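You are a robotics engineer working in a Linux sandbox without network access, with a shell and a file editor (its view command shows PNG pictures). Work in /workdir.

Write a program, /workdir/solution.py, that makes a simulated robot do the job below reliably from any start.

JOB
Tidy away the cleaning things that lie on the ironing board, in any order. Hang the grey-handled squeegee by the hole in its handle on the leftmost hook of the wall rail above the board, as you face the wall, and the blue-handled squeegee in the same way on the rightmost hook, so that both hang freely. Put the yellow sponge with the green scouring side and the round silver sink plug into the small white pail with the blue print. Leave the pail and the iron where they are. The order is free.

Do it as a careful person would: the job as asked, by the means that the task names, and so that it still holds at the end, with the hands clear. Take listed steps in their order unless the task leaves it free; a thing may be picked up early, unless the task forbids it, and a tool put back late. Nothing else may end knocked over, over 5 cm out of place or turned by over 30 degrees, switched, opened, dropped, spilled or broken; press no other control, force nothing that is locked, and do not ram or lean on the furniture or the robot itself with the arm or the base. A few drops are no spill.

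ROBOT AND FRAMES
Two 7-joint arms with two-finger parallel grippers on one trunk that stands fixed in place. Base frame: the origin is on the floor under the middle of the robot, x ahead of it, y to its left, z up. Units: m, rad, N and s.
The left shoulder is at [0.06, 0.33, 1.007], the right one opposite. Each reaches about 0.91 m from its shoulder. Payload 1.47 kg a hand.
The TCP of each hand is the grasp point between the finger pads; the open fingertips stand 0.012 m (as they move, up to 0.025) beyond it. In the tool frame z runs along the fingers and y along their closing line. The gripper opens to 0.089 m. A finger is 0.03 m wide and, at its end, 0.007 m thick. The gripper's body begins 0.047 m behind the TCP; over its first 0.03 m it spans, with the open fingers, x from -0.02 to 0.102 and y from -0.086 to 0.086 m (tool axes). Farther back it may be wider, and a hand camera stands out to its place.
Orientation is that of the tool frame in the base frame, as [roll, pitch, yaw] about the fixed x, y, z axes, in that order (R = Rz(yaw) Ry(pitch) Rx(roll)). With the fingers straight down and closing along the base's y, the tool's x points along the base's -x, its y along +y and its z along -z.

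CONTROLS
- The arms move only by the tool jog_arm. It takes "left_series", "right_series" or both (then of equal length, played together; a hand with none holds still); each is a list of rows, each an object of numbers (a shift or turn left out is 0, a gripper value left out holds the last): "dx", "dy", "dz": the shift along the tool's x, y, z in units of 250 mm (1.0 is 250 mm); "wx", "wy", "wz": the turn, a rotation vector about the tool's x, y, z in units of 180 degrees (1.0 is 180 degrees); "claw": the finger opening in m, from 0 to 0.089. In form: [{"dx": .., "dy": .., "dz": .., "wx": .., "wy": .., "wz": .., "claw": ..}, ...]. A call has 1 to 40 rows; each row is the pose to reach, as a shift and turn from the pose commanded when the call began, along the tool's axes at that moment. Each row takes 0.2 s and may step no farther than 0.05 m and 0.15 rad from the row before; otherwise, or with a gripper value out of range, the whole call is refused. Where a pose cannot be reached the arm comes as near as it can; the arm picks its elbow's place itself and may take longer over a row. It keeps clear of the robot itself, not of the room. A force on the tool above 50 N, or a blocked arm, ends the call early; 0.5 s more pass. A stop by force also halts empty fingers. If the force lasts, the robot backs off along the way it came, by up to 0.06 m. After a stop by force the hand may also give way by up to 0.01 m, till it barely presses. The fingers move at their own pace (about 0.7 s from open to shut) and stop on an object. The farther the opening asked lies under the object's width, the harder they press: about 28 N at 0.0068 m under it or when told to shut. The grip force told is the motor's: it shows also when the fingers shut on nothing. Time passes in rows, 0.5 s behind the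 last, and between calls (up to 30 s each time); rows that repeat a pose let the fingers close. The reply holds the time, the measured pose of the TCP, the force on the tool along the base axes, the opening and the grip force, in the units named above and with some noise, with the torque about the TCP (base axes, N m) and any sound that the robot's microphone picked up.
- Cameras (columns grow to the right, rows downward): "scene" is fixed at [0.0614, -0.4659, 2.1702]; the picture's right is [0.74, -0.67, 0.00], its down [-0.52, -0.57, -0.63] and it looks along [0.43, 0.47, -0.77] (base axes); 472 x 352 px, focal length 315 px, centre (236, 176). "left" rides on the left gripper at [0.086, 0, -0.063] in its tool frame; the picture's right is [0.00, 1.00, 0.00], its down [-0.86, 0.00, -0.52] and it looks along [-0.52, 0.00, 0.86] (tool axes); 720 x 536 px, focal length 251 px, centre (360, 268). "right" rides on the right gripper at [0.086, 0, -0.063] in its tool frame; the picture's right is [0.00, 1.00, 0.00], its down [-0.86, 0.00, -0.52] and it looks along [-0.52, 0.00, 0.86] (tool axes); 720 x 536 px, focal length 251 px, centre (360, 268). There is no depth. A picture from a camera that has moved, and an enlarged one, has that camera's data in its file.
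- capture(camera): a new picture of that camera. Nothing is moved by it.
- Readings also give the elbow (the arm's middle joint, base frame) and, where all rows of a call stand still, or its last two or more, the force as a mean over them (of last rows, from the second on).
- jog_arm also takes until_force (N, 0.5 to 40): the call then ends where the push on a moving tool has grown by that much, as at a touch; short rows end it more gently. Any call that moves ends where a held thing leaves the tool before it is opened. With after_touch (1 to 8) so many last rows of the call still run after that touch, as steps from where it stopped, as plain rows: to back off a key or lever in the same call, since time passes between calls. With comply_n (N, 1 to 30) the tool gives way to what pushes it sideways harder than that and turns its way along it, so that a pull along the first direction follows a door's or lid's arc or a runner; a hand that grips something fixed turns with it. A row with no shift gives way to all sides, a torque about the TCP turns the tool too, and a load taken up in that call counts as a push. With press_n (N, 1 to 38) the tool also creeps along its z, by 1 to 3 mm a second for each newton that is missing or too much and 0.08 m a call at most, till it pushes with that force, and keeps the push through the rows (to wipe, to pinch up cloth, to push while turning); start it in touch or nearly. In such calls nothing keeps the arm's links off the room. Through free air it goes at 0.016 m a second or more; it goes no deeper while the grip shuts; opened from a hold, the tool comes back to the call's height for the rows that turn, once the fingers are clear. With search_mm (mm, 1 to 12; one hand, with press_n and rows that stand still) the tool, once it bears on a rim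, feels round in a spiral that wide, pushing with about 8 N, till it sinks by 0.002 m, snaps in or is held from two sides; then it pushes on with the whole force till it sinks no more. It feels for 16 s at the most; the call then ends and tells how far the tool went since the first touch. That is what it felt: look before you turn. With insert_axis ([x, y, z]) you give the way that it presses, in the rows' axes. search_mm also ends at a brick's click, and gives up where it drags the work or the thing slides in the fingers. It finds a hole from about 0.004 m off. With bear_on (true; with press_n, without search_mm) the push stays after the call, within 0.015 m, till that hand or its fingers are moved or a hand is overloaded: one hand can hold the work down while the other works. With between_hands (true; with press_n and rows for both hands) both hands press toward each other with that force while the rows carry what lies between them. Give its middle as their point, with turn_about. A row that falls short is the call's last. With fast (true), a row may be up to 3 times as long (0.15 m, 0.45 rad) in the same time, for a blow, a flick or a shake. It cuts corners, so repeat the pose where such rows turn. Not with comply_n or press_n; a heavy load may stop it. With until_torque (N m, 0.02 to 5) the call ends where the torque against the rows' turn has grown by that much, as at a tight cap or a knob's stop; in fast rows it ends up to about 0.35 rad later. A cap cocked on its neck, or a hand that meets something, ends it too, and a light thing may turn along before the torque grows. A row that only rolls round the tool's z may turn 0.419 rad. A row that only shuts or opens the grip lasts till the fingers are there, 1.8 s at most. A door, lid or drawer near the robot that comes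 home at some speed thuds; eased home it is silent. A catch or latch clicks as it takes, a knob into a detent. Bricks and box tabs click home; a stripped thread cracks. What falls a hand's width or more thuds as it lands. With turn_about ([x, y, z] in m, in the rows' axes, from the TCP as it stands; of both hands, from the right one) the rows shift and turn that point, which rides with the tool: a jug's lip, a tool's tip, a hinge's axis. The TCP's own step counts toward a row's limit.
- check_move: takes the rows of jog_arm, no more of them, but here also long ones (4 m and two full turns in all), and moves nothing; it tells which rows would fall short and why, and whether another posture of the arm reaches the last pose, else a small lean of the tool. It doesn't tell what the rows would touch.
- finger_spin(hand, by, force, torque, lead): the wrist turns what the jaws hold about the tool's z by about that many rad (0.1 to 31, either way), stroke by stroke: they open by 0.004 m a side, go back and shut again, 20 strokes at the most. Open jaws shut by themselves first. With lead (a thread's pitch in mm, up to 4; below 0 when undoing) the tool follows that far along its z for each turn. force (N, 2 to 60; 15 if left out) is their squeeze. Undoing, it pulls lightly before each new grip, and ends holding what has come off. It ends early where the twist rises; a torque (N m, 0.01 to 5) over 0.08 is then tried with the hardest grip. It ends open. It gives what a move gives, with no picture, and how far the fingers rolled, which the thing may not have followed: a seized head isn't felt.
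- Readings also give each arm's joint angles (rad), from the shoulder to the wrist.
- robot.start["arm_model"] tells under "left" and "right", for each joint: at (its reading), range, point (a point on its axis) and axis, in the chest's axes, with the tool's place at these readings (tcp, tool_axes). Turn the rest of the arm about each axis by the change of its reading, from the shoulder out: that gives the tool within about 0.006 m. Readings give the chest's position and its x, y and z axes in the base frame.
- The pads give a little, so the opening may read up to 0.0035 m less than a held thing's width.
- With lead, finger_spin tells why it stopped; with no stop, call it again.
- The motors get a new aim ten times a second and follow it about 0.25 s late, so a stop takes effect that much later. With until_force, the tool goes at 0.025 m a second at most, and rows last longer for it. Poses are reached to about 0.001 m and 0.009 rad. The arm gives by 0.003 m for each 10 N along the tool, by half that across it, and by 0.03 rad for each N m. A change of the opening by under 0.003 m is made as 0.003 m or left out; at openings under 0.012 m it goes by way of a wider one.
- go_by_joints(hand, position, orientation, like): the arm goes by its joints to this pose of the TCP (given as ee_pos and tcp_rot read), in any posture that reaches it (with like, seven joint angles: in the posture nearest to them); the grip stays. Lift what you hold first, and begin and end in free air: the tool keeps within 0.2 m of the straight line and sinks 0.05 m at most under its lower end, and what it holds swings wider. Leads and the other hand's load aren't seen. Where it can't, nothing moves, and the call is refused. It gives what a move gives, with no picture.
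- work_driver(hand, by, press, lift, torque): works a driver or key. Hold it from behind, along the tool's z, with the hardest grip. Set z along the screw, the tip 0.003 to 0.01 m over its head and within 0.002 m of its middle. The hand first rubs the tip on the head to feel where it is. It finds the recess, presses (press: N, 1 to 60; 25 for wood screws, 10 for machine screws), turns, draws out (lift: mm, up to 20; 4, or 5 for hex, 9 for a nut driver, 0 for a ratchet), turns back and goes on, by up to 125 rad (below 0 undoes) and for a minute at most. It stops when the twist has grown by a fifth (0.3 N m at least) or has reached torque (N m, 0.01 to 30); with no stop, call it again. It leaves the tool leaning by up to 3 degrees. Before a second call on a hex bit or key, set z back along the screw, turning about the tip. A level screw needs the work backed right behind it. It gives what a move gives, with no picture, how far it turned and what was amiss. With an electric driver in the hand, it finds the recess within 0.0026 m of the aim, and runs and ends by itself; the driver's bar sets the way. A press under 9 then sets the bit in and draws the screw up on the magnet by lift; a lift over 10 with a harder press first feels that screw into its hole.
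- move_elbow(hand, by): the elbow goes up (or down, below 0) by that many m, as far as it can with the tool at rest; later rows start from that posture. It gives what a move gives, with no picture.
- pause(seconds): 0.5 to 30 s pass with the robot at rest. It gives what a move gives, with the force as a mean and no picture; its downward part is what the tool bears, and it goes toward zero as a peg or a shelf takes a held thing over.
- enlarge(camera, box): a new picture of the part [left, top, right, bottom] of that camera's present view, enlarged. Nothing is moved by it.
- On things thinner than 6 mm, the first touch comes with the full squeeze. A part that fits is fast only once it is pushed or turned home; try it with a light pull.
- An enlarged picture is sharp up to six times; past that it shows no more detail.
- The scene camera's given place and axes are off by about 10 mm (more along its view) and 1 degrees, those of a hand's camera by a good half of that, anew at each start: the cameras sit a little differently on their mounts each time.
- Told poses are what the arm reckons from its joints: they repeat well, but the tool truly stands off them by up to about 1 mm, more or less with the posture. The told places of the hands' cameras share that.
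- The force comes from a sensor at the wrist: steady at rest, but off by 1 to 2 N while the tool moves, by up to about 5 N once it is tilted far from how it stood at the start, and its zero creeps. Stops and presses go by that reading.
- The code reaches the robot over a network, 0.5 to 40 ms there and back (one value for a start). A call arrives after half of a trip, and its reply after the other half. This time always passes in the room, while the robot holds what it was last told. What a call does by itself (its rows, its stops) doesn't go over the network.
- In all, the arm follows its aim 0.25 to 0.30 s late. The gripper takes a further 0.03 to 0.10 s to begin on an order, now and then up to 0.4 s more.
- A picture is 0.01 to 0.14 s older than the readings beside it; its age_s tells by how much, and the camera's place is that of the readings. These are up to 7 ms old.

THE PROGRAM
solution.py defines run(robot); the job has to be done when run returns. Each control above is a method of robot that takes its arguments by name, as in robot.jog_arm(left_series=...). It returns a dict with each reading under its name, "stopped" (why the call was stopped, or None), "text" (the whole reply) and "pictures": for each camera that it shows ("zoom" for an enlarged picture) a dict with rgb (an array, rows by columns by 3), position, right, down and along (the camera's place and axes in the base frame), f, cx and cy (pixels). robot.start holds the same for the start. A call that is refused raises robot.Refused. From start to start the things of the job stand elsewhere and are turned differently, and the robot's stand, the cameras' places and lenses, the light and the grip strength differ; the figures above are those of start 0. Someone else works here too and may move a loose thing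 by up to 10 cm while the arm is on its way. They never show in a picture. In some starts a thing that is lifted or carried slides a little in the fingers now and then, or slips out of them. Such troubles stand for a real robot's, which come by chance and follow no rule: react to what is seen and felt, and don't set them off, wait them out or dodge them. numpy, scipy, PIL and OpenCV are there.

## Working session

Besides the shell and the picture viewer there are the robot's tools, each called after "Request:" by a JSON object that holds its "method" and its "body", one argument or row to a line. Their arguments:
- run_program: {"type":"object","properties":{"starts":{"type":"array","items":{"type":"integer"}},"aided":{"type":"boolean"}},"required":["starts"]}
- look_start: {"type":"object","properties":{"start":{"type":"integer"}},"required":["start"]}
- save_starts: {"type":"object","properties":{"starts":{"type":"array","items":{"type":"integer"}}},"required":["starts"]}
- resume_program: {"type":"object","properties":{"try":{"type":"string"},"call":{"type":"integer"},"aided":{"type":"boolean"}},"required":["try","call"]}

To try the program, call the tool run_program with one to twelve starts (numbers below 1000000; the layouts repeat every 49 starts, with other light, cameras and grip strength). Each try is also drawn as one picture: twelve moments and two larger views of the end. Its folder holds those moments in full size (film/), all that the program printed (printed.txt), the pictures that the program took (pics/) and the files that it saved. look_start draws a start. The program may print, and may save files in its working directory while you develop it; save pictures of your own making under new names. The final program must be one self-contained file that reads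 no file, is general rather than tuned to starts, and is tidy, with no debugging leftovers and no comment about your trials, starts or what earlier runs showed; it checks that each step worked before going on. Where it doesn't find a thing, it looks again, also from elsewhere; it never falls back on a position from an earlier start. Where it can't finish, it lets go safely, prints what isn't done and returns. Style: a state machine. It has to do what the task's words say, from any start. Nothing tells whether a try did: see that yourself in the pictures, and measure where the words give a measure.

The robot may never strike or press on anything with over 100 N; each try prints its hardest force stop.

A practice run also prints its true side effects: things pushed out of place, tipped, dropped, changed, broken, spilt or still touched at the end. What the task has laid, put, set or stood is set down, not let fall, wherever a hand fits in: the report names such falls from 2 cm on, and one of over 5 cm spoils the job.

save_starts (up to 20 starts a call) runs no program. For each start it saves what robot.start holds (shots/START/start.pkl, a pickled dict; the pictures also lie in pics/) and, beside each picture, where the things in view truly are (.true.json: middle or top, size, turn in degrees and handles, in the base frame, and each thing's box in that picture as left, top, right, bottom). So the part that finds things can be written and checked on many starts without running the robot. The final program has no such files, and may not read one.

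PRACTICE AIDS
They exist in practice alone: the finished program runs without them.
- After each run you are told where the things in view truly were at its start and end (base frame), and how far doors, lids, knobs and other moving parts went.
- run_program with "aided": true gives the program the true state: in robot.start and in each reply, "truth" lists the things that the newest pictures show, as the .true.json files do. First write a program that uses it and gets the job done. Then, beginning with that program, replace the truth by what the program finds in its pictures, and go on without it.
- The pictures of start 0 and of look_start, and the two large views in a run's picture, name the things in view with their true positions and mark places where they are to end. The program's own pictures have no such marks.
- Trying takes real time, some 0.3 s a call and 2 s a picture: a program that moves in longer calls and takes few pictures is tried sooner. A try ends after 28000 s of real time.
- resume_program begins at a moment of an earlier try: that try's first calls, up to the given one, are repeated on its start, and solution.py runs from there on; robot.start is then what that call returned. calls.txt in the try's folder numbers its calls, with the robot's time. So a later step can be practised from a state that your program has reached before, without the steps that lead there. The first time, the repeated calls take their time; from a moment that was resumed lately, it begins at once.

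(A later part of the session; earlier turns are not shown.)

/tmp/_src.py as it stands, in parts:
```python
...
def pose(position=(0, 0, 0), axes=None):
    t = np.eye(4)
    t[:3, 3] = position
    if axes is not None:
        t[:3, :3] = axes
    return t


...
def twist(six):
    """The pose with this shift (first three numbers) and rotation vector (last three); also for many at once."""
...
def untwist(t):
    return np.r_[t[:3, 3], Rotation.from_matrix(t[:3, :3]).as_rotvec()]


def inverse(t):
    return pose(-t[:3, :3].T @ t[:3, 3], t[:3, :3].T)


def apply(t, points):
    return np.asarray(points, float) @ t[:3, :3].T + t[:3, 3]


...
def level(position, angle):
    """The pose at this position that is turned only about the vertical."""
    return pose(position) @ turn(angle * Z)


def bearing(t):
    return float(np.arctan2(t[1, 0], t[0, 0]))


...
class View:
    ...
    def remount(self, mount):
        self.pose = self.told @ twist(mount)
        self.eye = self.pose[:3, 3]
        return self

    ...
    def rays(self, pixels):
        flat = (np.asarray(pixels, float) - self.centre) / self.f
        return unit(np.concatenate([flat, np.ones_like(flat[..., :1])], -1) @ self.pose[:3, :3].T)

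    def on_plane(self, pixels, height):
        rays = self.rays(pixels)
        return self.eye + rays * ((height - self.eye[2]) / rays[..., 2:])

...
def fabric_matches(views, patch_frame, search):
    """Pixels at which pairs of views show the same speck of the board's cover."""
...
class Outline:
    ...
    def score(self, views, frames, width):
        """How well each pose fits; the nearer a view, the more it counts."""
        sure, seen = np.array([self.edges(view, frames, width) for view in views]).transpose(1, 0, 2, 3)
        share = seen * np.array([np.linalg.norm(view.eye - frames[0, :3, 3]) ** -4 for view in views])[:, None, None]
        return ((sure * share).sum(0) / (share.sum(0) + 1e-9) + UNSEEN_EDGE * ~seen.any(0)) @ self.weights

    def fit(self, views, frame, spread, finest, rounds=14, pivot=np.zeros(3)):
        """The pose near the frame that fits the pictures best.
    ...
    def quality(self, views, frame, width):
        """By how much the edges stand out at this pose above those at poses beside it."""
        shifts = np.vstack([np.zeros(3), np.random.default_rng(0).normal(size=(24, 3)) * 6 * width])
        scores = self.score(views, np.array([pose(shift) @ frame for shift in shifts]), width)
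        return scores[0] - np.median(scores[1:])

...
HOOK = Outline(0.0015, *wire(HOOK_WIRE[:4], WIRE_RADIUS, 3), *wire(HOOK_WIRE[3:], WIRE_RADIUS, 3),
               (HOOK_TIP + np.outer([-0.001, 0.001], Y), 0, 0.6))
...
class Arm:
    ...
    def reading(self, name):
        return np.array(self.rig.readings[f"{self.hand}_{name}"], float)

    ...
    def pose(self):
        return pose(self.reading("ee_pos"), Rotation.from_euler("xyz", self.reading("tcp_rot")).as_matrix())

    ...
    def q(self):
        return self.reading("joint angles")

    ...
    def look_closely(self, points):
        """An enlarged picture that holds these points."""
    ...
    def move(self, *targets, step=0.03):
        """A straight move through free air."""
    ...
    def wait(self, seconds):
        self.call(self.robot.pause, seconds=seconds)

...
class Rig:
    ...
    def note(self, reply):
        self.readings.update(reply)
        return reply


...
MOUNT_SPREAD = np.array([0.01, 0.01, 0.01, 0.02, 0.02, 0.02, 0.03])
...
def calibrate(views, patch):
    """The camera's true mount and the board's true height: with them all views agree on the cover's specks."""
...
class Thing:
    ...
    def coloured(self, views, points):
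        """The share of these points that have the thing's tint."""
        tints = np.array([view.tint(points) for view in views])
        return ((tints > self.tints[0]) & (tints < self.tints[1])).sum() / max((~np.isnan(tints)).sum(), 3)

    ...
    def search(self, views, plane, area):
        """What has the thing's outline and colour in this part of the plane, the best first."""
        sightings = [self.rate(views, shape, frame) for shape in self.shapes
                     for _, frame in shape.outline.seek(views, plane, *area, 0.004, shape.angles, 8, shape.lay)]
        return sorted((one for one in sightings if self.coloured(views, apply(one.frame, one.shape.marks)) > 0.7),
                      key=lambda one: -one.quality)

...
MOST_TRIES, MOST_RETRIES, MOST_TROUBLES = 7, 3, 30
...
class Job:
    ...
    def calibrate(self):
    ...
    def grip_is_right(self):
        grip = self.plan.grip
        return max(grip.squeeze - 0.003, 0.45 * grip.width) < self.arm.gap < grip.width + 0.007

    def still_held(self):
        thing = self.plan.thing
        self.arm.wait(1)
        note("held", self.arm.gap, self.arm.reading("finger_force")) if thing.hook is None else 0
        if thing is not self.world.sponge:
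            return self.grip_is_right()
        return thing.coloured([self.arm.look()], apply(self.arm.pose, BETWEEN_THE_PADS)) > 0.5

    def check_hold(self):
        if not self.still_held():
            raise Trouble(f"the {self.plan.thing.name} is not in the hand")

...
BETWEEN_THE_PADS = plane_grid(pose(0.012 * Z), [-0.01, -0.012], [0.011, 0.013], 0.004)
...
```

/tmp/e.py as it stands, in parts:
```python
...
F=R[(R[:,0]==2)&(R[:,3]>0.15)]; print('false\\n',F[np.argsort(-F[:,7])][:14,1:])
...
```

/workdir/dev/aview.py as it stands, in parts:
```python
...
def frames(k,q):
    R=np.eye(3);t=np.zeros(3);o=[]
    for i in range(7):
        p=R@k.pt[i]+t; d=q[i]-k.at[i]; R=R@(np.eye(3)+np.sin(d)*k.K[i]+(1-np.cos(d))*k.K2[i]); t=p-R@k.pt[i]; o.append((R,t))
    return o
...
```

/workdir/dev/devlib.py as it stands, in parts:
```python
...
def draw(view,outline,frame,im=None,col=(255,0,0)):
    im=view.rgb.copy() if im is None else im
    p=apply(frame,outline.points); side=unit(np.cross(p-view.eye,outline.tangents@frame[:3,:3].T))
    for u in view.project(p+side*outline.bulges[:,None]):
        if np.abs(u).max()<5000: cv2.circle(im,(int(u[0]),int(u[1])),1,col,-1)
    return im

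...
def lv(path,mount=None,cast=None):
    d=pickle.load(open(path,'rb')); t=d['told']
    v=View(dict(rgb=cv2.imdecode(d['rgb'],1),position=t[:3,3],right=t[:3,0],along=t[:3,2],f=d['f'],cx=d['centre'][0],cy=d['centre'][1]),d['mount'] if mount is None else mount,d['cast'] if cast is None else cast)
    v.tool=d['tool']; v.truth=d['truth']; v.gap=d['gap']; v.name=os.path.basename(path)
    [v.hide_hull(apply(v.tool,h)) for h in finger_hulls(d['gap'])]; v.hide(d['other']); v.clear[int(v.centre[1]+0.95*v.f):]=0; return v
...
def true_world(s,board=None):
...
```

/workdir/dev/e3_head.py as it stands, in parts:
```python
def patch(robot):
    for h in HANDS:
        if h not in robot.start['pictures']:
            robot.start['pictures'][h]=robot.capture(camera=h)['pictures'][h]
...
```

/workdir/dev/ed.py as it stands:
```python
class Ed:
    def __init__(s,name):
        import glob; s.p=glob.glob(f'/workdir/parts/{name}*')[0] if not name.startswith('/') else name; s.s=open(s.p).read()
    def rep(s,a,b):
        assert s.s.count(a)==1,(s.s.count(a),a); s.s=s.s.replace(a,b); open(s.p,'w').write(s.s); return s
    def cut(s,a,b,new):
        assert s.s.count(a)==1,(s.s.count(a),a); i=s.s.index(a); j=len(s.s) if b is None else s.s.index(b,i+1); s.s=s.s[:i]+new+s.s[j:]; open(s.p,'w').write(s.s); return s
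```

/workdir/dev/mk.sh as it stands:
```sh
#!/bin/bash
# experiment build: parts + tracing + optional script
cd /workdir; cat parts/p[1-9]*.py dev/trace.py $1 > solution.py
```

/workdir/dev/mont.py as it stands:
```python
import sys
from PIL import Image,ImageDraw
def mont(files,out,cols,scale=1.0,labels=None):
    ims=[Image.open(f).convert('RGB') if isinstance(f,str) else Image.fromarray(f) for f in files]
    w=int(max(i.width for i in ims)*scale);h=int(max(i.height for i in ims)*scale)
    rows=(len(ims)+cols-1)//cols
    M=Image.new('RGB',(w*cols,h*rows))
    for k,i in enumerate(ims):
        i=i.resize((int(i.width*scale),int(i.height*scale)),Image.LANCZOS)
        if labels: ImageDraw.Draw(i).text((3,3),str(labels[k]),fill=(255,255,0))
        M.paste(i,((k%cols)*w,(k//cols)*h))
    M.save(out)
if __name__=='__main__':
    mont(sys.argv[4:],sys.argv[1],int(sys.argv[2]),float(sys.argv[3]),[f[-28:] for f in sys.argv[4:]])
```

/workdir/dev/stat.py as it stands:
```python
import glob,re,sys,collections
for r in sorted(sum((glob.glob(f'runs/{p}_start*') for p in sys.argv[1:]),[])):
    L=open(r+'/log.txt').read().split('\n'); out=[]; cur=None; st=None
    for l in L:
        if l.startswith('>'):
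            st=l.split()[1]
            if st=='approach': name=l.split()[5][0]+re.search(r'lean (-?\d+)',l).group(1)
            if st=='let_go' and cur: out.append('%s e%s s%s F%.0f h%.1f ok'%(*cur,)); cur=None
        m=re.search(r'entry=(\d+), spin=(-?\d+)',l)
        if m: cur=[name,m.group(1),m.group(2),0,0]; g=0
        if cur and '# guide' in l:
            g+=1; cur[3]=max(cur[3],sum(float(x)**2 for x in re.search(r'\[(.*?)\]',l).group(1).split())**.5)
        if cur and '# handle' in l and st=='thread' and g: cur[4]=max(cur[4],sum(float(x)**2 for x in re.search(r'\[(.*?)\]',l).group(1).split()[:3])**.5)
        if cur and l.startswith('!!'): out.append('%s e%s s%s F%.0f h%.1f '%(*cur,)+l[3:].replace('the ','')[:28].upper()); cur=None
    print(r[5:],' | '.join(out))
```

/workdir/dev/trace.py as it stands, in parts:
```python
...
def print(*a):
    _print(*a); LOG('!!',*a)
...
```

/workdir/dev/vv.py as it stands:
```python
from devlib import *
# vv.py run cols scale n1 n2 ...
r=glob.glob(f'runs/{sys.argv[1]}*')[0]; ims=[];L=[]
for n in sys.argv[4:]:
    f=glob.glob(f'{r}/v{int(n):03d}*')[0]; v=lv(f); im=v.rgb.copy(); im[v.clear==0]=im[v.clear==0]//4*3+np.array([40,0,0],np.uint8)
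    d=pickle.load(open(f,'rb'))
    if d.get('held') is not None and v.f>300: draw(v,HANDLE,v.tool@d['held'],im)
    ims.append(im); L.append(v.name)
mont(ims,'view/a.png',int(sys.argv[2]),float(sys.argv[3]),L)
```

```bash
cd /workdir && python3 - <<'EOF'
import sys; sys.path.insert(0,'dev')
from ed import Ed
e=Ed('p9')
e.cut("    def still_held(self):","    def check_hold",'''    def still_held(self):
        """The fingers stay apart when they lose the soft sponge, so it is felt by their force or seen between them."""
        arm, thing = self.arm, self.plan.thing
        arm.wait(1)
        if thing is not self.world.sponge:
            return self.grip_is_right()
        note("held", arm.gap, arm.reading("finger_force"))
        pads = apply(arm.pose, BETWEEN_THE_PADS)
        return arm.reading("finger_force") > 0.9 or thing.coloured([arm.look_closely(pads)], pads) > 0.5

''')
e.rep("[0.011, 0.013], 0.004)","[0.011, 0.013], 0.004).reshape(-1, 3)")
e.rep("= 7, 3, 30","= 12, 3, 70")
e.rep("thing.tries += 2","thing.tries += 3")
e.rep("0.0018 * np.array([0 * X, -0.5 * Z, Y, -Y, -X, X])","0.0012 * np.array([0 * X, 0 * X, -Z, -X, 0 * X, Y, -Y, X])")
e.rep('''        if self.plan.place is not None or self.retries > MOST_RETRIES:
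''','''        losing_hold = self.arm.gap < self.first_gap - 0.0015
        if self.plan.place is not None or self.retries > MOST_RETRIES or losing_hold:
''')
e.rep('''        self.check_hold()
        return self.carry
''','''        self.check_hold()
        self.first_gap = arm.gap
        return self.carry
''').rep("self.held = self.goal = None","self.held = self.first_gap = self.goal = None")
Ed('p7').rep("SURE - 0.03 * thing.tries","SURE - 0.02 * thing.tries")
Ed('p8').rep("DROOPS = (0.07, 0.02)","DROOPS = (0.17, 0.07, 0.02)")
EOF
python3 dev/vv.py 035_start199 3 0.6 87 88 89 91 92 93; export OMP_NUM_THREADS=1 OPENBLAS_NUM_THREADS=1; (python3 dev/fakejob.py "[21,19,43,26,1,4]" 0.0 & python3 dev/fakejob.py "[7,8,10,46,47,30]" 0.0; wait) | grep -v "all is"
```

```text
21 sink r 18 c0.8 | spon r -12 c1.2 | blue r 66 c1.4 | SHIFT grey l 0 c4.8 | grey l 66 c2.0 calls 317 23s
7 sink r 18 c0.8 | spon r -12 c1.2 | SHIFT grey l 0 c6.4 | grey l 66 c2.9 | SHIFT blue r 0 c4.1 | blue r 66 c1.6 calls 321 25s
19 sink r 18 c0.5 | spon r -12 c1.5 | SHIFT grey l 0 c8.4 | grey l 66 c3.8 | SHIFT blue r 0 c7.8 | blue r 66 c3.4 calls 318 24s
8 sink r 18 c1.0 | spon r -12 c1.3 | blue r 60 c1.3 | SHIFT grey l 0 c3.2 | grey l 60 c1.1 calls 303 29s
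43 sink r 30 c1.2 | spon r -12 c1.3 | SHIFT grey l 0 c3.8 | grey l 60 c1.5 | SHIFT blue r 0 c2.5 | blue r 60 c0.9 calls 341 34s
10 sink r 18 c1.2 | spon r -12 c1.3 | blue r 60 c1.2 | SHIFT grey l 0 c3.0 | grey l 60 c1.2 calls 324 29s
26 sink r 18 c0.6 | spon r 40 c1.9 | blue r 66 c4.3 | grey l 66 c3.9 calls 270 14s
46 sink r 18 c0.6 | spon r 25 c1.2 | SHIFT blue r 0 c7.3 | blue r 66 c3.2 | SHIFT grey l 0 c7.3 | grey l 66 c3.2 calls 340 21s
47 sink r 18 c0.6 | spon r 0 c1.4 | blue r 54 c4.0 | SHIFT grey l 0 c3.7 | grey l 66 c1.4 calls 319 25s
1 sink r 18 c0.5 | spon r -12 c1.3 | SHIFT grey l -18 c4.7 | grey l 60 c1.6 | SHIFT blue r 0 c2.6 | blue r 60 c1.0 calls 338 35s
30 sink r 18 c0.5 | spon r -12 c1.2 | blue r 66 c3.5 | SHIFT grey l 0 c8.0 | grey l 66 c3.6 calls 317 16s
4 sink r 18 c0.7 | spon r 25 c1.4 | SHIFT grey l 0 c4.1 | grey l 66 c1.6 | SHIFT blue r 0 c3.6 | blue r 66 c1.4 calls 358 34s/tmp/_src.py:941: UserWarning: Gimbal lock detected. Setting third angle to zero since it is not possible to uniquely determine all angles.
  if route is not None and self.travel(route):
/tmp/_src.py:746: UserWarning: Gimbal lock detected. Setting third angle to zero since it is not possible to uniquely determine all angles.
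  return self.rig.note(control(**arguments))["stopped"]
/tmp/_src.py:721: UserWarning: Gimbal lock detected. Setting third angle to zero since it is not possible to uniquely determine all angles.
  return self.view(self.rig.note(self.robot.enlarge(camera=self.hand, box=box))["pictures"]["zoom"])
/tmp/_src.py:941: UserWarning: Gimbal lock detected. Setting third angle to zero since it is not possible to uniquely determine all angles.
  if route is not None and self.travel(route):
/tmp/_src.py:746: UserWarning: Gimbal lock detected. Setting third angle to zero since it is not possible to uniquely determine all angles.
  return self.rig.note(control(**arguments))["stopped"]
/tmp/_src.py:721: UserWarning: Gimbal lock detected. Setting third angle to zero since it is not possible to uniquely determine all angles.
  return self.view(self.rig.note(self.robot.enlarge(camera=self.hand, box=box))["pictures"]["zoom"])
```

View /workdir/view/a.png

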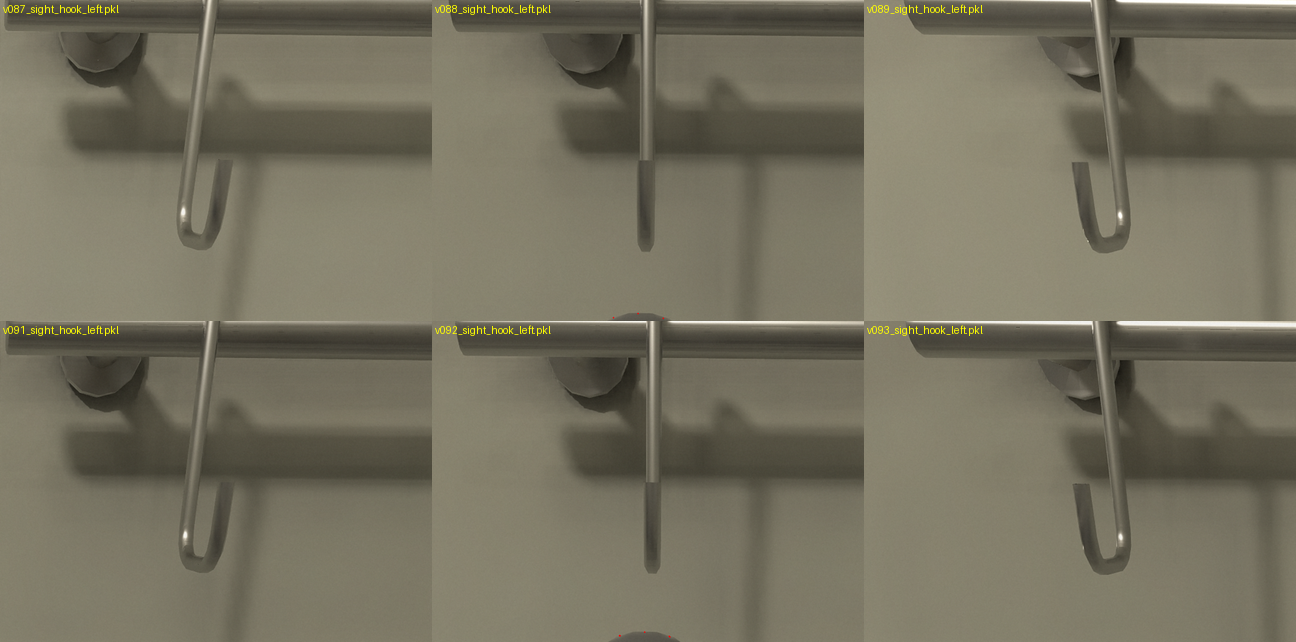

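```bash
cd /workdir && grep "# hook\|# calib" runs/035_start199/log.txt; python3 - <<'EOF'
import sys; sys.path.insert(0,'/workdir/dev')
from devlib import *
ims=[]
for ns in ((87,88,89),(91,92,93)):
    V=[lv(glob.glob(f'runs/035_start199/v{n:03d}*')[0]) for n in ns]
    g=level([0.6873,0.101,1.5535],0)
    shifts = np.array(list(itertools.product(np.arange(-0.012, 0.0121, 0.002), repeat=3))); frames = g @ twist(np.c_[shifts, 0 * shifts])
    f=HOOK.fit(V, frames[HOOK.score(V, frames, 0.001).argmax()], [0.0012, 0.001, 0.0015, 0, 0, 0], 0.0004); print(f[:3,3],HOOK.quality(V,f,.0004))
    for v in V:
        f1=HOOK.fit([v],f,[0,0.001,0.001,0,0,0],0.0004); print('   ',(f1-f)[:3,3]*1e3,HOOK.quality([v],f1,.0004),HOOK.score([v],f1[None],.0004))
    ims+=[draw(v,HOOK,f) for v in V]
mont(ims,'view/a.png',3,0.6)
EOF
```

```text
  # calibration 486 6 [  2.5   3.9  -7.7   5.8   8.2   4.7 879.9] 0.22
  # calibration 631 6 [  4.5  -0.7   2.3  -0.5   4.9  -7.4 878.9] 0.12
  # hook [0.6918 0.1005 1.5552] [ 4.5 -0.5  1.7] 0.09
  # hook [0.6918 0.0999 1.5549] [ 4.5 -1.   1.5] 0.31
  # hook [ 0.6903 -0.4003  1.555 ] [ 0.4 -1.3  1.6] 0.28
[0.6861 0.1016 1.5553] 0.2215945969390899
    [ 0.     -0.0494  0.5108] 0.28391467130100045 [0.6437]
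    [ 0.     -0.2749  0.2391] 0.3061668494045836 [0.6699]
    [ 0.      0.1442 -0.7067] 0.10762181742572019 [0.3819]
[0.6918 0.0999 1.5549] 0.316166883849268
    [ 0.     -0.0607  0.3137] 0.2794135119599448 [0.6261]
    [0.     0.2239 0.0712] 0.3080656502974606 [0.6838]
    [ 0.     -0.0933 -0.3449] 0.38531546833824215 [0.7197]
```

View /workdir/view/a.png

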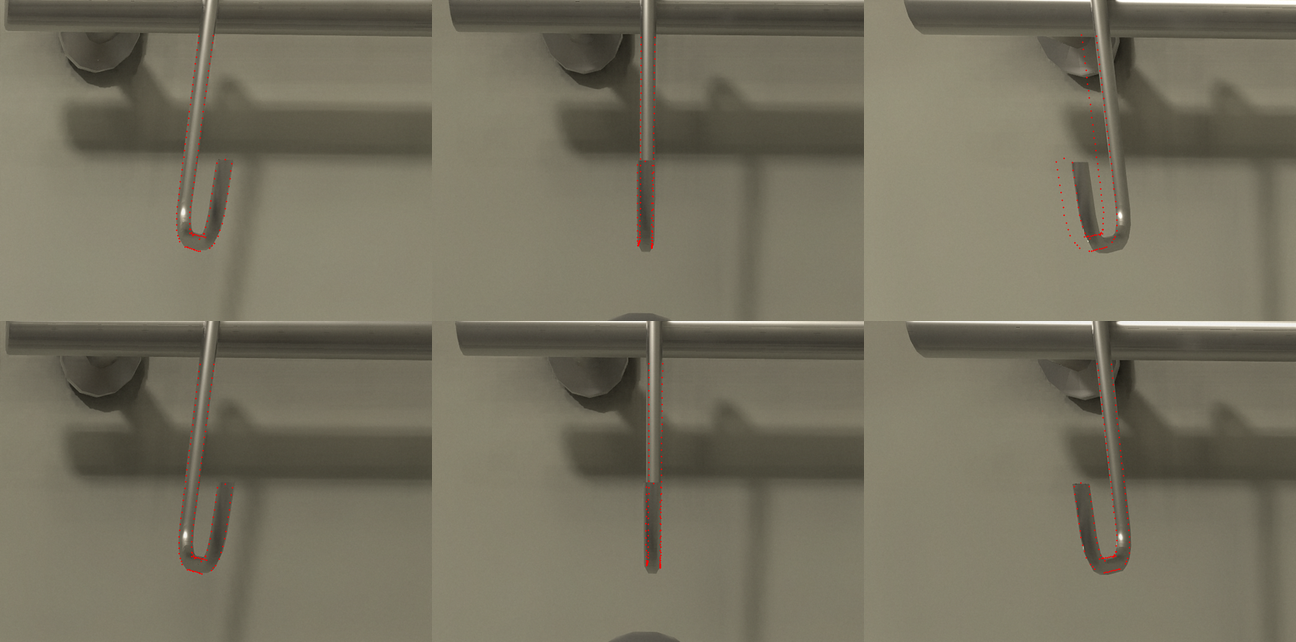

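```bash
cd /workdir && sed -n 425,446p runs/035_start199/calls.txt | cut -c1-160; ls runs/035_start199/pics | tail -3; cat > dev/hookviews.py <<'EOF'
from devlib import *
import re
for r in sorted(sum((glob.glob(f'runs/{p}') for p in sys.argv[1:]),[])):
    buf=[]
    for l in open(r+'/log.txt'):
        if 'Style' in l: q=l.split(') ')[1].strip()
        if l.strip().startswith('view'): buf.append(int(l.split()[1]))
        if '# hook' in l:
            p=np.array(re.search(r'\[(.*?)\]',l).group(1).split(),float); s=int(r.split('start')[1]); g=level(p,bearing(true_world(s%49).rail))
            V=[lv(glob.glob(f'{r}/v{n:03d}*')[0]) for n in buf[-3:]]; o=[]
            sh=np.array([[0,y,z] for y in np.arange(-.005,.0051,.0005) for z in np.arange(-.003,.0031,.001)]); F=g@twist(np.c_[sh,0*sh])
            for v in V:
                f=HOOK.fit([v],F[HOOK.score([v],F,.0005).argmax()],[0,.0004,.0006,0,0,0],.0004); o+=list((inverse(g)@f)[1:3,3]*1e3)
            T=[inverse(V[1].tool)@v.tool for v in V]; d=untwist(T[0])+untwist(T[2])
            print(r[5:],buf[-3],l.split()[-1],np.round(o,1),'curve',(d*1e3).round(0),'q6',q.strip('[]').split()[5])
EOF
python3 dev/hookviews.py "035*"
```

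```text
425 709.2 s enlarge
426 714.5 s jog_arm
427 715.6 s go_by_joints
428 719.6 s jog_arm
429 720.8 s go_by_joints
430 721.8 s jog_arm
431 723.0 s go_by_joints
432 727.6 s jog_arm
433 728.4 s jog_arm
434 728.4 s enlarge
435 729.6 s jog_arm
436 729.6 s enlarge
437 731.0 s jog_arm
438 731.0 s enlarge
439 732.9 s pause
440 734.5 s pause
441 734.5 s enlarge
442 738.4 s jog_arm
443 739.2 s jog_arm
444 739.2 s enlarge
445 741.4 s jog_arm
446 741.4 s enlarge
760_zoom.png
785_right.json
785_right.png
035_start197 82 0.3 [ 0.2  0.1 -0.3  0.2  0.1 -0.3] curve [ 1. -1. -0.  2.  0. -0.] q6 0.754
035_start197 113 0.3 [ 0.   0.1 -0.  -0.1 -0.  -0.1] curve [ -2.  -0.   1.   0. -11.   1.] q6 0.532
035_start199 87 0.09 [-0.6  0.1  0.9  0.3 -0.6 -0.6] curve [-1.  2. -0. -6. -0. -0.] q6 0.148
035_start199 91 0.31 [-0.   0.3  0.3  0.  -0.1 -0.3] curve [-1. -0.  1. -4.  1. -2.] q6 0.122
035_start199 122 0.28 [ 0.   0.  -0.4  0.6 -0.1 -0.4] curve [ 0. -0. -0. -2. -0. -0.] q6 0.166
035_start203 89 0.28 [-0.  -0.  -0.  -0.  -0.2  0.3] curve [-1.  2. -0.  1. -1. -1.] q6 0.274
035_start203 120 0.28 [-0.1 -0.1  0.3  0.3 -0.1 -0.2] curve [ 1. -2. -1.  2.  1. -1.] q6 0.136
035_start209 97 0.33 [ 0.1 -0.  -0.2 -0.   0.   0.1] curve [-1. -2. -0. -0. -0.  0.] q6 -0.054
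035_start209 126 0.28 [-0.1  0.  -0.1  0.  -0.1 -0.2] curve [-2.  1.  2.  3.  2.  0.] q6 0.07
035_start210 89 0.32 [-0.   0.2  0.1  0.2 -0.1 -0.4] curve [-2. -1.  0.  1. -4. -4.] q6 0.117
035_start210 115 0.32 [ 0.3  0.1 -0.1  0.4  0.1 -0.3] curve [ 2. -1.  0. -1. -6. -6.] q6 0.133
035_start217 91 0.26 [ 0.2  0.1 -0.1 -0.1  0.1  0.1] curve [ 2.  0.  0. -1. -9. -0.] q6 0.702
035_start217 118 0.26 [-0.5 -0.2  0.3 -0.1 -0.1 -0.1] curve [0. 1. 0. 0. 5. 2.] q6 0.632
035_start217 132 0.27 [ 0.2  0.  -0.2 -0.1  0.1  0.1] curve [ 0. -1. -2.  1.  4. -3.] q6 0.497
035_start217 152 0.31 [-0.1  0.1  0.   0.1 -0.1 -0.2] curve [-0.  1.  0. -6.  0.  0.] q6 0.379
035_start217 192 0.28 [ 0.2 -0.  -0.2  0.5  0.1 -0.4] curve [-1. -0.  0. -3. -2.  1.] q6 0.182
035_start221 101 0.3 [ 0.1 -0.1 -0.   0.6  0.1  0. ] curve [ 0. -1.  1. -5.  0.  1.] q6 0.279
035_start221 130 0.26 [ 0.4 -0.1 -0.3 -0.7  0.1 -0.2] curve [-1.  2. -2.  1. -0.  2.] q6 0.274
035_start231 84 0.3 [ 0.1 -1.1 -0.2 -0.4 -0.   0.3] curve [-0. -0.  1. -1.  0. -1.] q6 0.473
035_start231 115 0.28 [ 0.1 -0.3  0.1  0.  -0.   0.3] curve [-1.  0.  1. -2. -2.  0.] q6 0.555
035_start238 102 0.23 [ 0.4  0.1 -0.9  0.1  0.3 -0.1] curve [ 1.  1.  0.  0. -0.  0.] q6 0.569
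035_start238 123 0.32 [-0.   0.2 -0.   0.3 -0.1 -0.2] curve [ 1.  1. -1.  3. -2.  1.] q6 0.396
035_start238 134 0.3 [ 0.5  0.3 -0.1 -0.   0.2 -0.4] curve [ 1. -0. -1. -4.  0.  1.] q6 0.51
035_start238 145 0.26 [-0.6  0.1  0.2  0.2 -0.1 -0.3] curve [-0. -0. -0.  0.  4.  1.] q6 0.663
035_start238 176 0.34 [ 0.3  0.1 -0.1  0.2  0.1 -0. ] curve [-0. -0.  1.  0. -1. -1.] q6 0.178
035_start243 74 0.2 [-0.3 -1.5  0.1 -0.3 -0.1  0.6] curve [ 1. -0.  1. -7. -6. -3.] q6 0.389
035_start243 105 0.26 [ 0.1  0.4 -0.3  0.2  0.1 -0.6] curve [ 0.  1. -0.  2.  5. -6.] q6 0.173
035_start243 113 0.17 [-0.5  0.2  0.8 -0.  -0.5 -0.4] curve [-1.  0.  1.  1. -4. -3.] q6 0.297
```

```bash
cd /workdir && python3 - <<'EOF'
import sys; sys.path.insert(0,'dev')
from ed import Ed
Ed('p6').rep('''        """A picture of what is seen past the fingers, their load and the other arm."""
''','''        """A picture, with the hand at rest, of what is seen past the fingers, their load and the other arm."""
        self.wait(0.5)
''')
e=Ed('p9')
e.rep('''            arm.move(squeegee @ grip_pose)
''','''            arm.move(squeegee @ grip_pose)
            arm.wait(0.7)
''')
e.rep('''    quality = HOOK.quality(views, frame, 0.0004)
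''','''    quality = min(HOOK.quality([view], frame, 0.0004) for view in views)
''')
EOF
bash dev/mk.sh && python3 -c "import solution"
```

```text
(no output)
```

Request:
{"method": "run_program", "body": {
  "starts": [199,243]
}}

```text
start 199: the program ran to its end; ended at 709 s after 514 calls; force stops 0; side effects: none; picture: runs/036_start199/film.png
truly, at the start (base frame, m): plug middle [0.307, -0.013, 0.893], turned 175.0 degrees; yogurt pail middle [0.56, 0.084, 0.937], turned -73.0 degrees; squeegee middle [0.511, 0.345, 0.892], turned -72.0 degrees; left laundry hook rail hook top [0.69, 0.1, 1.555], turned -90.0 degrees; squeegee middle [0.47, -0.194, 0.892], turned 6.0 degrees; right laundry hook rail hook top [0.69, -0.4, 1.555], turned -90.0 degrees; sponge middle [0.326, 0.098, 0.895], turned -12.0 degrees; wool wash bottle middle [0.506, 0.557, 1.465], turned -117.0 degrees; wool wash bottle middle [0.602, 0.556, 1.465], turned -98.0 degrees; pail handle middle [0.515, 0.071, 0.949], turned to -0.0 degrees (shut 0.0, open 200.0); cedar balls box middle [0.497, 0.668, 1.43], turned -93.0 degrees; iron heat dial middle [0.475, 0.614, 0.939], turned to 0.0 degrees (shut 0.0, open 270.0)
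truly, at the end (base frame, m): yogurt pail middle [0.56, 0.084, 0.937], turned -73.0 degrees; squeegee middle [0.685, 0.1, 1.472], turned 89.0 degrees; left laundry hook rail hook top [0.69, 0.1, 1.555], turned -90.0 degrees; squeegee middle [0.685, -0.4, 1.472], turned 90.0 degrees; right laundry hook rail hook top [0.69, -0.4, 1.555], turned -90.0 degrees; sponge middle [0.562, 0.086, 0.92], turned -119.0 degrees; cedar balls box middle [0.497, 0.668, 1.43], turned -93.0 degrees; wool wash bottle middle [0.506, 0.557, 1.465], turned -117.0 degrees
truly, parts that move: pail handle turns from 0 (shut) to 200 (open) degrees: -0 at the start, -0 to -0 on the way, -0 at the end; iron heat dial turns from 0 (shut) to 270 (open) degrees: 0 at the start, 0 to 0 on the way, 0 at the end
all is tidied away

start 243: the program ran to its end; ended at 631 s after 462 calls; force stops 0; side effects: none; picture: runs/036_start243/film.png
truly, at the start (base frame, m): plug middle [0.362, -0.095, 0.893], turned -159.0 degrees; yogurt pail middle [0.571, -0.052, 0.937], turned -69.0 degrees; squeegee middle [0.498, 0.255, 0.892], turned 58.0 degrees; left laundry hook rail hook top [0.69, 0.2, 1.555], turned -90.0 degrees; squeegee middle [0.4, -0.283, 0.892], turned -6.0 degrees; right laundry hook rail hook top [0.69, -0.3, 1.555], turned -90.0 degrees; sponge middle [0.355, 0.017, 0.895], turned -103.0 degrees; iron heat dial middle [0.475, 0.503, 0.939], turned to 0.0 degrees (shut 0.0, open 270.0); iron middle [0.46, 0.503, 0.936], turned 0.0 degrees; wool wash bottle middle [0.506, 0.657, 1.465], turned -117.0 degrees; pail handle middle [0.527, -0.069, 0.949], turned to -0.0 degrees (shut 0.0, open 200.0)
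truly, at the end (base frame, m): yogurt pail middle [0.571, -0.052, 0.937], turned -69.0 degrees; squeegee middle [0.685, 0.2, 1.472], turned 88.0 degrees; left laundry hook rail hook top [0.69, 0.2, 1.555], turned -90.0 degrees; squeegee middle [0.685, -0.3, 1.472], turned 89.0 degrees; right laundry hook rail hook top [0.69, -0.3, 1.555], turned -90.0 degrees; sponge middle [0.575, -0.041, 0.915], turned -155.0 degrees; wool wash bottle middle [0.506, 0.657, 1.465], turned -117.0 degrees; cedar balls box middle [0.497, 0.768, 1.43], turned -93.0 degrees
truly, parts that move: iron heat dial turns from 0 (shut) to 270 (open) degrees: 0 at the start, 0 to 0 on the way, 0 at the end; pail handle turns from 0 (shut) to 200 (open) degrees: -0 at the start, -0 to -0 on the way, -0 at the end
all is tidied away
```

```bash
cd /workdir && python3 dev/hookviews.py "036*"; python3 dev/stat.py 036; grep "# calib\|# hook" runs/03[56]_start{199,243}/log.txt; grep -h "# held 0.05" runs/036*/log.txt
```

```text
036_start199 36 0.3 [-0.  -0.   0.  -0.3 -0.   0.2] curve [ 0.  1. -0.  1.  0.  0.] q6 0.192
036_start199 67 0.23 [-0.1 -0.  -0.  -0.  -0.  -0.1] curve [ -1.  -0.   0.   0. -11.  -2.] q6 -0.059
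036_start243 31 0.32 [-0.  -0.  -0.   0.1 -0.  -0.2] curve [ 1.  0. -1.  0.  0.  0.] q6 0.412
036_start243 62 0.24 [ 0.   0.7 -0.2  0.  -0.  -1. ] curve [-0.  1. -1.  2. -1. -0.] q6 -0.098
036_start199 g66 e14 s0 F6 h0.3 ok | b66 e8 s0 F5 h1.6 ok
036_start243 b54 e14 s0 F5 h0.7 ok | g66 e8 s0 F6 h1.7 ok
runs/035_start199/log.txt:  # calibration 486 6 [  2.5   3.9  -7.7   5.8   8.2   4.7 879.9] 0.22
runs/035_start199/log.txt:  # calibration 631 6 [  4.5  -0.7   2.3  -0.5   4.9  -7.4 878.9] 0.12
runs/035_start199/log.txt:  # hook [0.6918 0.1005 1.5552] [ 4.5 -0.5  1.7] 0.09
runs/035_start199/log.txt:  # hook [0.6918 0.0999 1.5549] [ 4.5 -1.   1.5] 0.31
runs/035_start199/log.txt:  # hook [ 0.6903 -0.4003  1.555 ] [ 0.4 -1.3  1.6] 0.28
runs/036_start199/log.txt:  # calibration 464 6 [  2.3   4.1  -6.9   6.2   9.4   5.5 879.3] 0.07
runs/036_start199/log.txt:  # calibration 611 6 [  5.   -0.7   2.2  -1.3   3.5  -5.2 879.3] 0.09
runs/036_start199/log.txt:  # hook [0.6897 0.0999 1.555 ] [ 1.3 -0.7  1.3] 0.3
runs/036_start199/log.txt:  # hook [ 0.6907 -0.4002  1.5545] [ 0.4 -0.8  0.8] 0.23
runs/035_start243/log.txt:  # calibration 512 6 [  4.4  -3.7  -5.1  -3.7 -16.7   9.5 878.1] 0.32
runs/035_start243/log.txt:  # calibration 519 6 [  3.    0.4  -6.5   3.4 -16.1   3.9 880.5] 0.47
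runs/035_start243/log.txt:  # hook [ 0.6918 -0.3024  1.555 ] [-2.1 -3.1 -0. ] 0.2
runs/035_start243/log.txt:  # hook [0.6909 0.1968 1.5576] [ 5.2 -3.9  2.5] 0.26
runs/035_start243/log.txt:  # hook [0.6905 0.1969 1.5569] [-0.4  0.2 -0.7] 0.17
runs/036_start243/log.txt:  # calibration 518 6 [  2.7  -2.2  -3.7   0.4  -9.7  -5.4 878.6] 0.1
runs/036_start243/log.txt:  # calibration 506 6 [  3.4  -0.1  -6.2   2.  -16.7   3.3 880.7] 0.43
runs/036_start243/log.txt:  # hook [ 0.6911 -0.3012  1.5535] [ 1.6 -0.8 -0. ] 0.32
runs/036_start243/log.txt:  # hook [0.6903 0.1973 1.5579] [ 0.8 -2.3  4.5] 0.24
  # held 0.0513 2.7
  # held 0.0513 2.6
  # held 0.0508 2.3
  # held 0.0508 2.0
```

View /workdir/runs/036_start199/film.png

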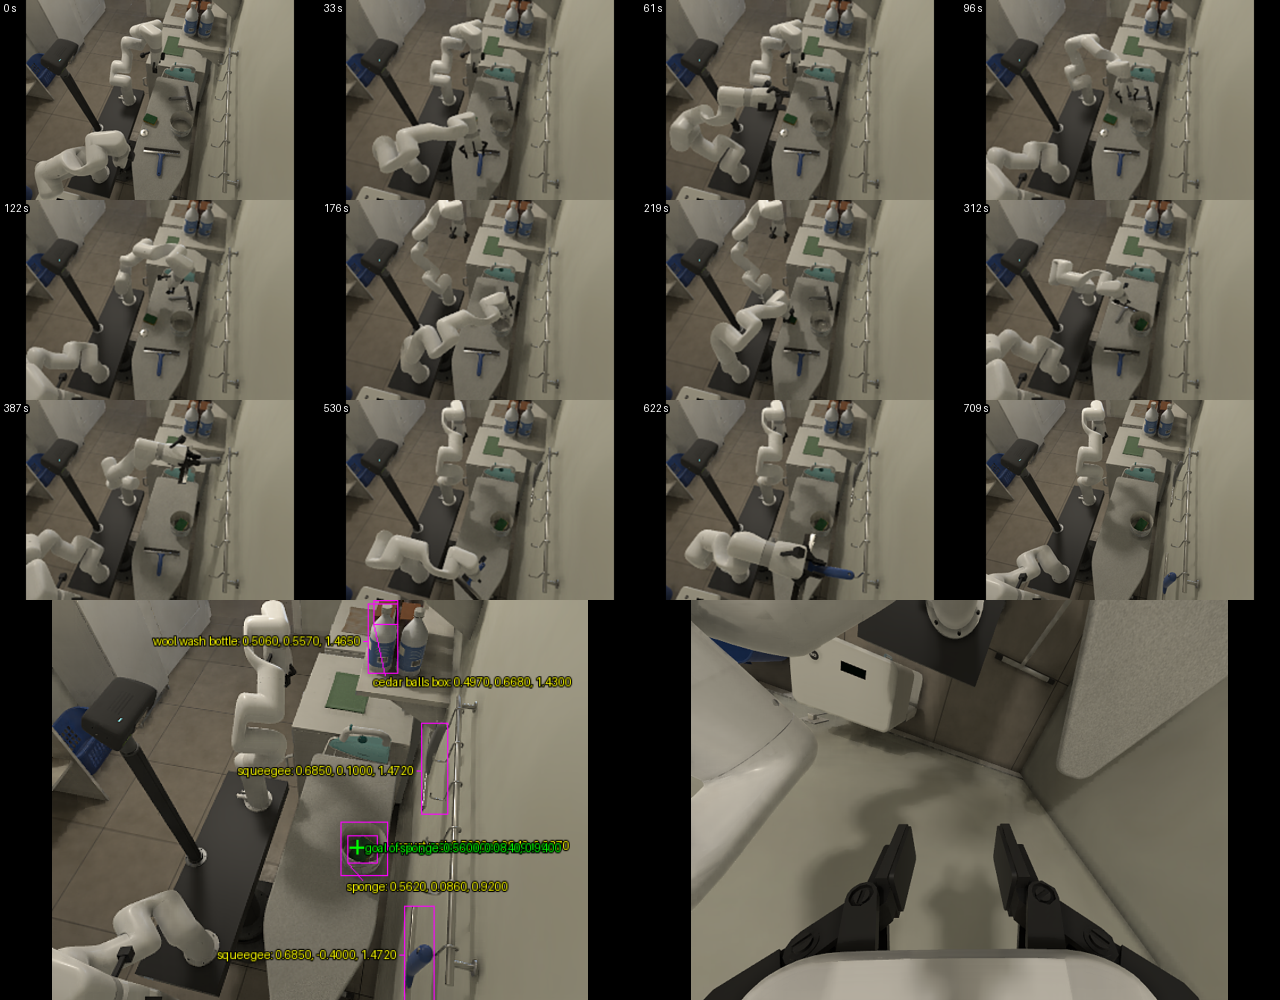

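```bash
cd /workdir && export OMP_NUM_THREADS=1; grep -h "# calib" runs/03[0145]*/log.txt | awk '{print $NF}' | sort -n | tr '\n' ' '; cat > dev/cal2.py <<'EOF'
from devlib import *
r,hand=sys.argv[1:3]; s=int(r.split('start')[1]); w=true_world(s%49)
V=[lv(p) for p in sorted(glob.glob(f'runs/{r}/v*calibrate_{hand}.pkl'))][:4]
along=apply(inverse(w.board),[0.06,.33 if hand=='left' else -.33,1])[1]; along+=np.sign(-.5-along)*.1; patch=w.board@pose(np.clip(along,-.72,-.22)*Y)
g=calibrate(V,patch); patch[2,3]=g[6]
M=fabric_matches([v.remount(g[:6]) for v in V],patch,5); f0=V[0].f
for a,b,h,t in M:
    d=(V[a].on_plane(h,g[6])-V[b].on_plane(t,g[6]))[:,:2]*1e3; print(a,b,len(h),np.median(d,0).round(2),np.median(np.abs(d-np.median(d,0)),0).round(2))
for mode in('f','pos','rot'):
    def mis(x):
        for k,v in enumerate(V):
            e=x[8+3*k:11+3*k]; v.remount(x[:6]+np.r_[e*(mode=='pos'),e*(mode=='rot')]); v.f=f0*(1+x[7]*(mode=='f'))
        return np.r_[np.vstack([V[a].on_plane(h,x[6])-V[b].on_plane(t,x[6]) for a,b,h,t in M])[:,:2].ravel()*1e3,x[:6]/MOUNT_SPREAD[:6],x[7]/.02,x[8:]/(.0005 if mode=='pos' else .003)]
    x=least_squares(mis,np.r_[g,np.zeros(13)],loss='cauchy',f_scale=.5,x_scale=.01).x; print(mode,(x*1e3).round(1),np.median(np.abs(mis(x))).round(2))
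print([v.eye.round(3) for v in V]); mont([v.rgb for v in V],'view/a.png',2,0.7)
EOF
python3 dev/cal2.py 036_start243 left;python3 dev/cal2.py 035_start243 left
```

```text
0.06 0.06 0.07 0.09 0.09 0.09 0.1 0.1 0.1 0.11 0.11 0.11 0.12 0.12 0.12 0.12 0.12 0.13 0.13 0.13 0.14 0.14 0.14 0.14 0.14 0.14 0.15 0.15 0.15 0.15 0.15 0.15 0.15 0.15 0.16 0.16 0.17 0.18 0.18 0.19 0.2 0.2 0.2 0.2 0.21 0.22 0.22 0.24 0.25 0.26 0.31 0.32 0.33 0.4 0.47   # calibration 515 6 [  3.2   0.2  -6.5   3.  -16.2   4.2 880.6] 0.49
0 1 116 [0.3  0.04] [0.42 0.63]
0 2 84 [-0.15 -0.04] [0.19 0.38]
0 3 111 [0.61 0.19] [0.41 0.38]
1 2 63 [-0.41  0.09] [0.28 0.45]
1 3 96 [-0.11  0.08] [0.64 0.47]
2 3 53 [0.9  0.15] [0.3 0.6]
f [  3.1  -0.8  -9.1  -0.7 -15.5   2.7 880.7  11.4   0.    0.    0.    0.    0.    0.    0.    0.    0.    0.    0.    0. ] 0.38
pos [  39.9    3.1  307.     0.    -0.1   -0.   786.8    0.     0.    46.6  146.    -0.     0.    35.   -80.2    0.    43.9    0.  -166.4   -0. ] 0.0
rot [  1.2  -0.8  -5.8   0.9 -13.5   4.4 880.8  -0.    0.2  -3.   -2.1   8.   -0.1  -0.7 -10.3  10.7   1.5 -10.7   5.    2.7] 0.13
[array([0.39 , 0.449, 1.127]), array([0.465, 0.131, 1.134]), array([0.461, 0.15 , 1.144]), array([0.394, 0.143, 1.124])]
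  # calibration 560 6 [  3.1   0.5  -6.6   3.6 -16.2   4.1 880.4] 0.48
0 1 128 [ 0.11 -0.03] [0.39 0.72]
0 2 87 [-0.2  -0.19] [0.27 0.54]
0 3 118 [0.36 0.15] [0.42 0.37]
1 2 64 [-0.2   0.13] [0.3 0.4]
1 3 101 [-0.22  0.05] [0.83 0.59]
2 3 39 [0.82 0.01] [0.42 0.66]
f [  2.9  -0.2  -8.6   1.2 -15.4   2.9 880.5   8.3   0.    0.    0.    0.    0.    0.    0.    0.    0.    0.    0.    0. ] 0.4
pos [  40.1    3.1  342.9    0.    -0.1   -0.   785.3    0.     0.    45.8  111.2    0.     0.    -0.   -81.4    0.     8.5    0.  -166.1  -34.8] 0.0
rot [  0.9  -0.7  -4.2   1.6 -12.5   5.2 880.2   0.    0.2  -4.2  -4.5   8.8  -0.3  -2.5 -13.1   9.    0.6 -10.7   5.5   1.1] 0.16
[array([0.39 , 0.448, 1.125]), array([0.465, 0.131, 1.132]), array([0.461, 0.15 , 1.142]), array([0.395, 0.143, 1.123])]
```

```bash
cd /workdir && export OMP_NUM_THREADS=1; cat >> dev/cal2.py <<'EOF'
def onp(v,px,x):
    n=np.array([x[7],x[8],1.]); u=(px-v.centre)/v.f; px=v.centre+x[10:12]*v.f+v.f*u*(1+x[12]+x[9]*(u**2).sum(1))[:,None]; r=v.rays(px); p0=np.r_[patch[:2,3],x[6]]; return v.eye+r*((p0-v.eye)@n/(r@n))[:,None]
for name,m in(('tilt',[1,1,0,0,0,0]),('k1',[0,0,1,0,0,0]),('k1 f',[0,0,1,0,0,1]),('centre',[0,0,0,1,1,0]),('all',[1]*6)):
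    m=np.r_[np.ones(7),m]
    def mis(x):
        for v in V: v.remount(x[:6]); v.f=f0
        return np.r_[np.vstack([onp(V[a],h,x*m)-onp(V[b],t,x*m) for a,b,h,t in M])[:,:2].ravel()*1e3,x[:6]/MOUNT_SPREAD[:6],x[7:]/.02]
    x=least_squares(mis,np.r_[g,np.zeros(6)],loss='cauchy',f_scale=.5,x_scale=.01).x; print(name,(x*1e3).round(1),np.median(np.abs(mis(x))).round(2))
for v in V: print(untwist(inverse(inverse(V[0].tool)@V[0].told)@inverse(v.tool)@v.told)*1e3)
EOF
python3 dev/cal2.py 036_start243 left | tail -9; grep -l "# calib.* 0\.\(4\|3[0-9]\|2[5-9]\)$" runs/03*/log.txt
```

```text
tilt [  1.5  -0.8  -6.7  -0.4 -10.3   3.1 880.9  -4.5  12.6   0.    0.    0.    0. ] 0.32
k1 [  3.4   0.2  -5.5   3.2 -16.7   5.5 880.3   0.    0.    7.2   0.    0.    0. ] 0.44
k1 f [  3.1  -0.8  -8.7  -0.6 -15.3   3.4 880.6  -0.    0.    3.7   0.    0.  -11.8] 0.39
centre [  5.3   1.9  -6.6   0.2  -8.5   3.6 879.5   0.   -0.    0.  -15.7  -9.2   0. ] 0.33
all [  3.5  -0.   -5.9  -0.1  -8.5   0.9 880.4  -2.9   8.7   1.2  -9.4  -2.6   2.4] 0.3
[ 0.  0.  0.  0. -0.  0.]
[ 0.2696 -0.004  -0.0614  0.7374 -0.6701  0.9019]
[ 0.2435 -0.0564 -0.0757  1.4739 -1.4254  1.1551]
[ 0.2391 -0.1205 -0.1773  1.608  -0.8235  1.6888]
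runs/035_start221/log.txt
runs/035_start231/log.txt
runs/035_start238/log.txt
runs/035_start243/log.txt
```

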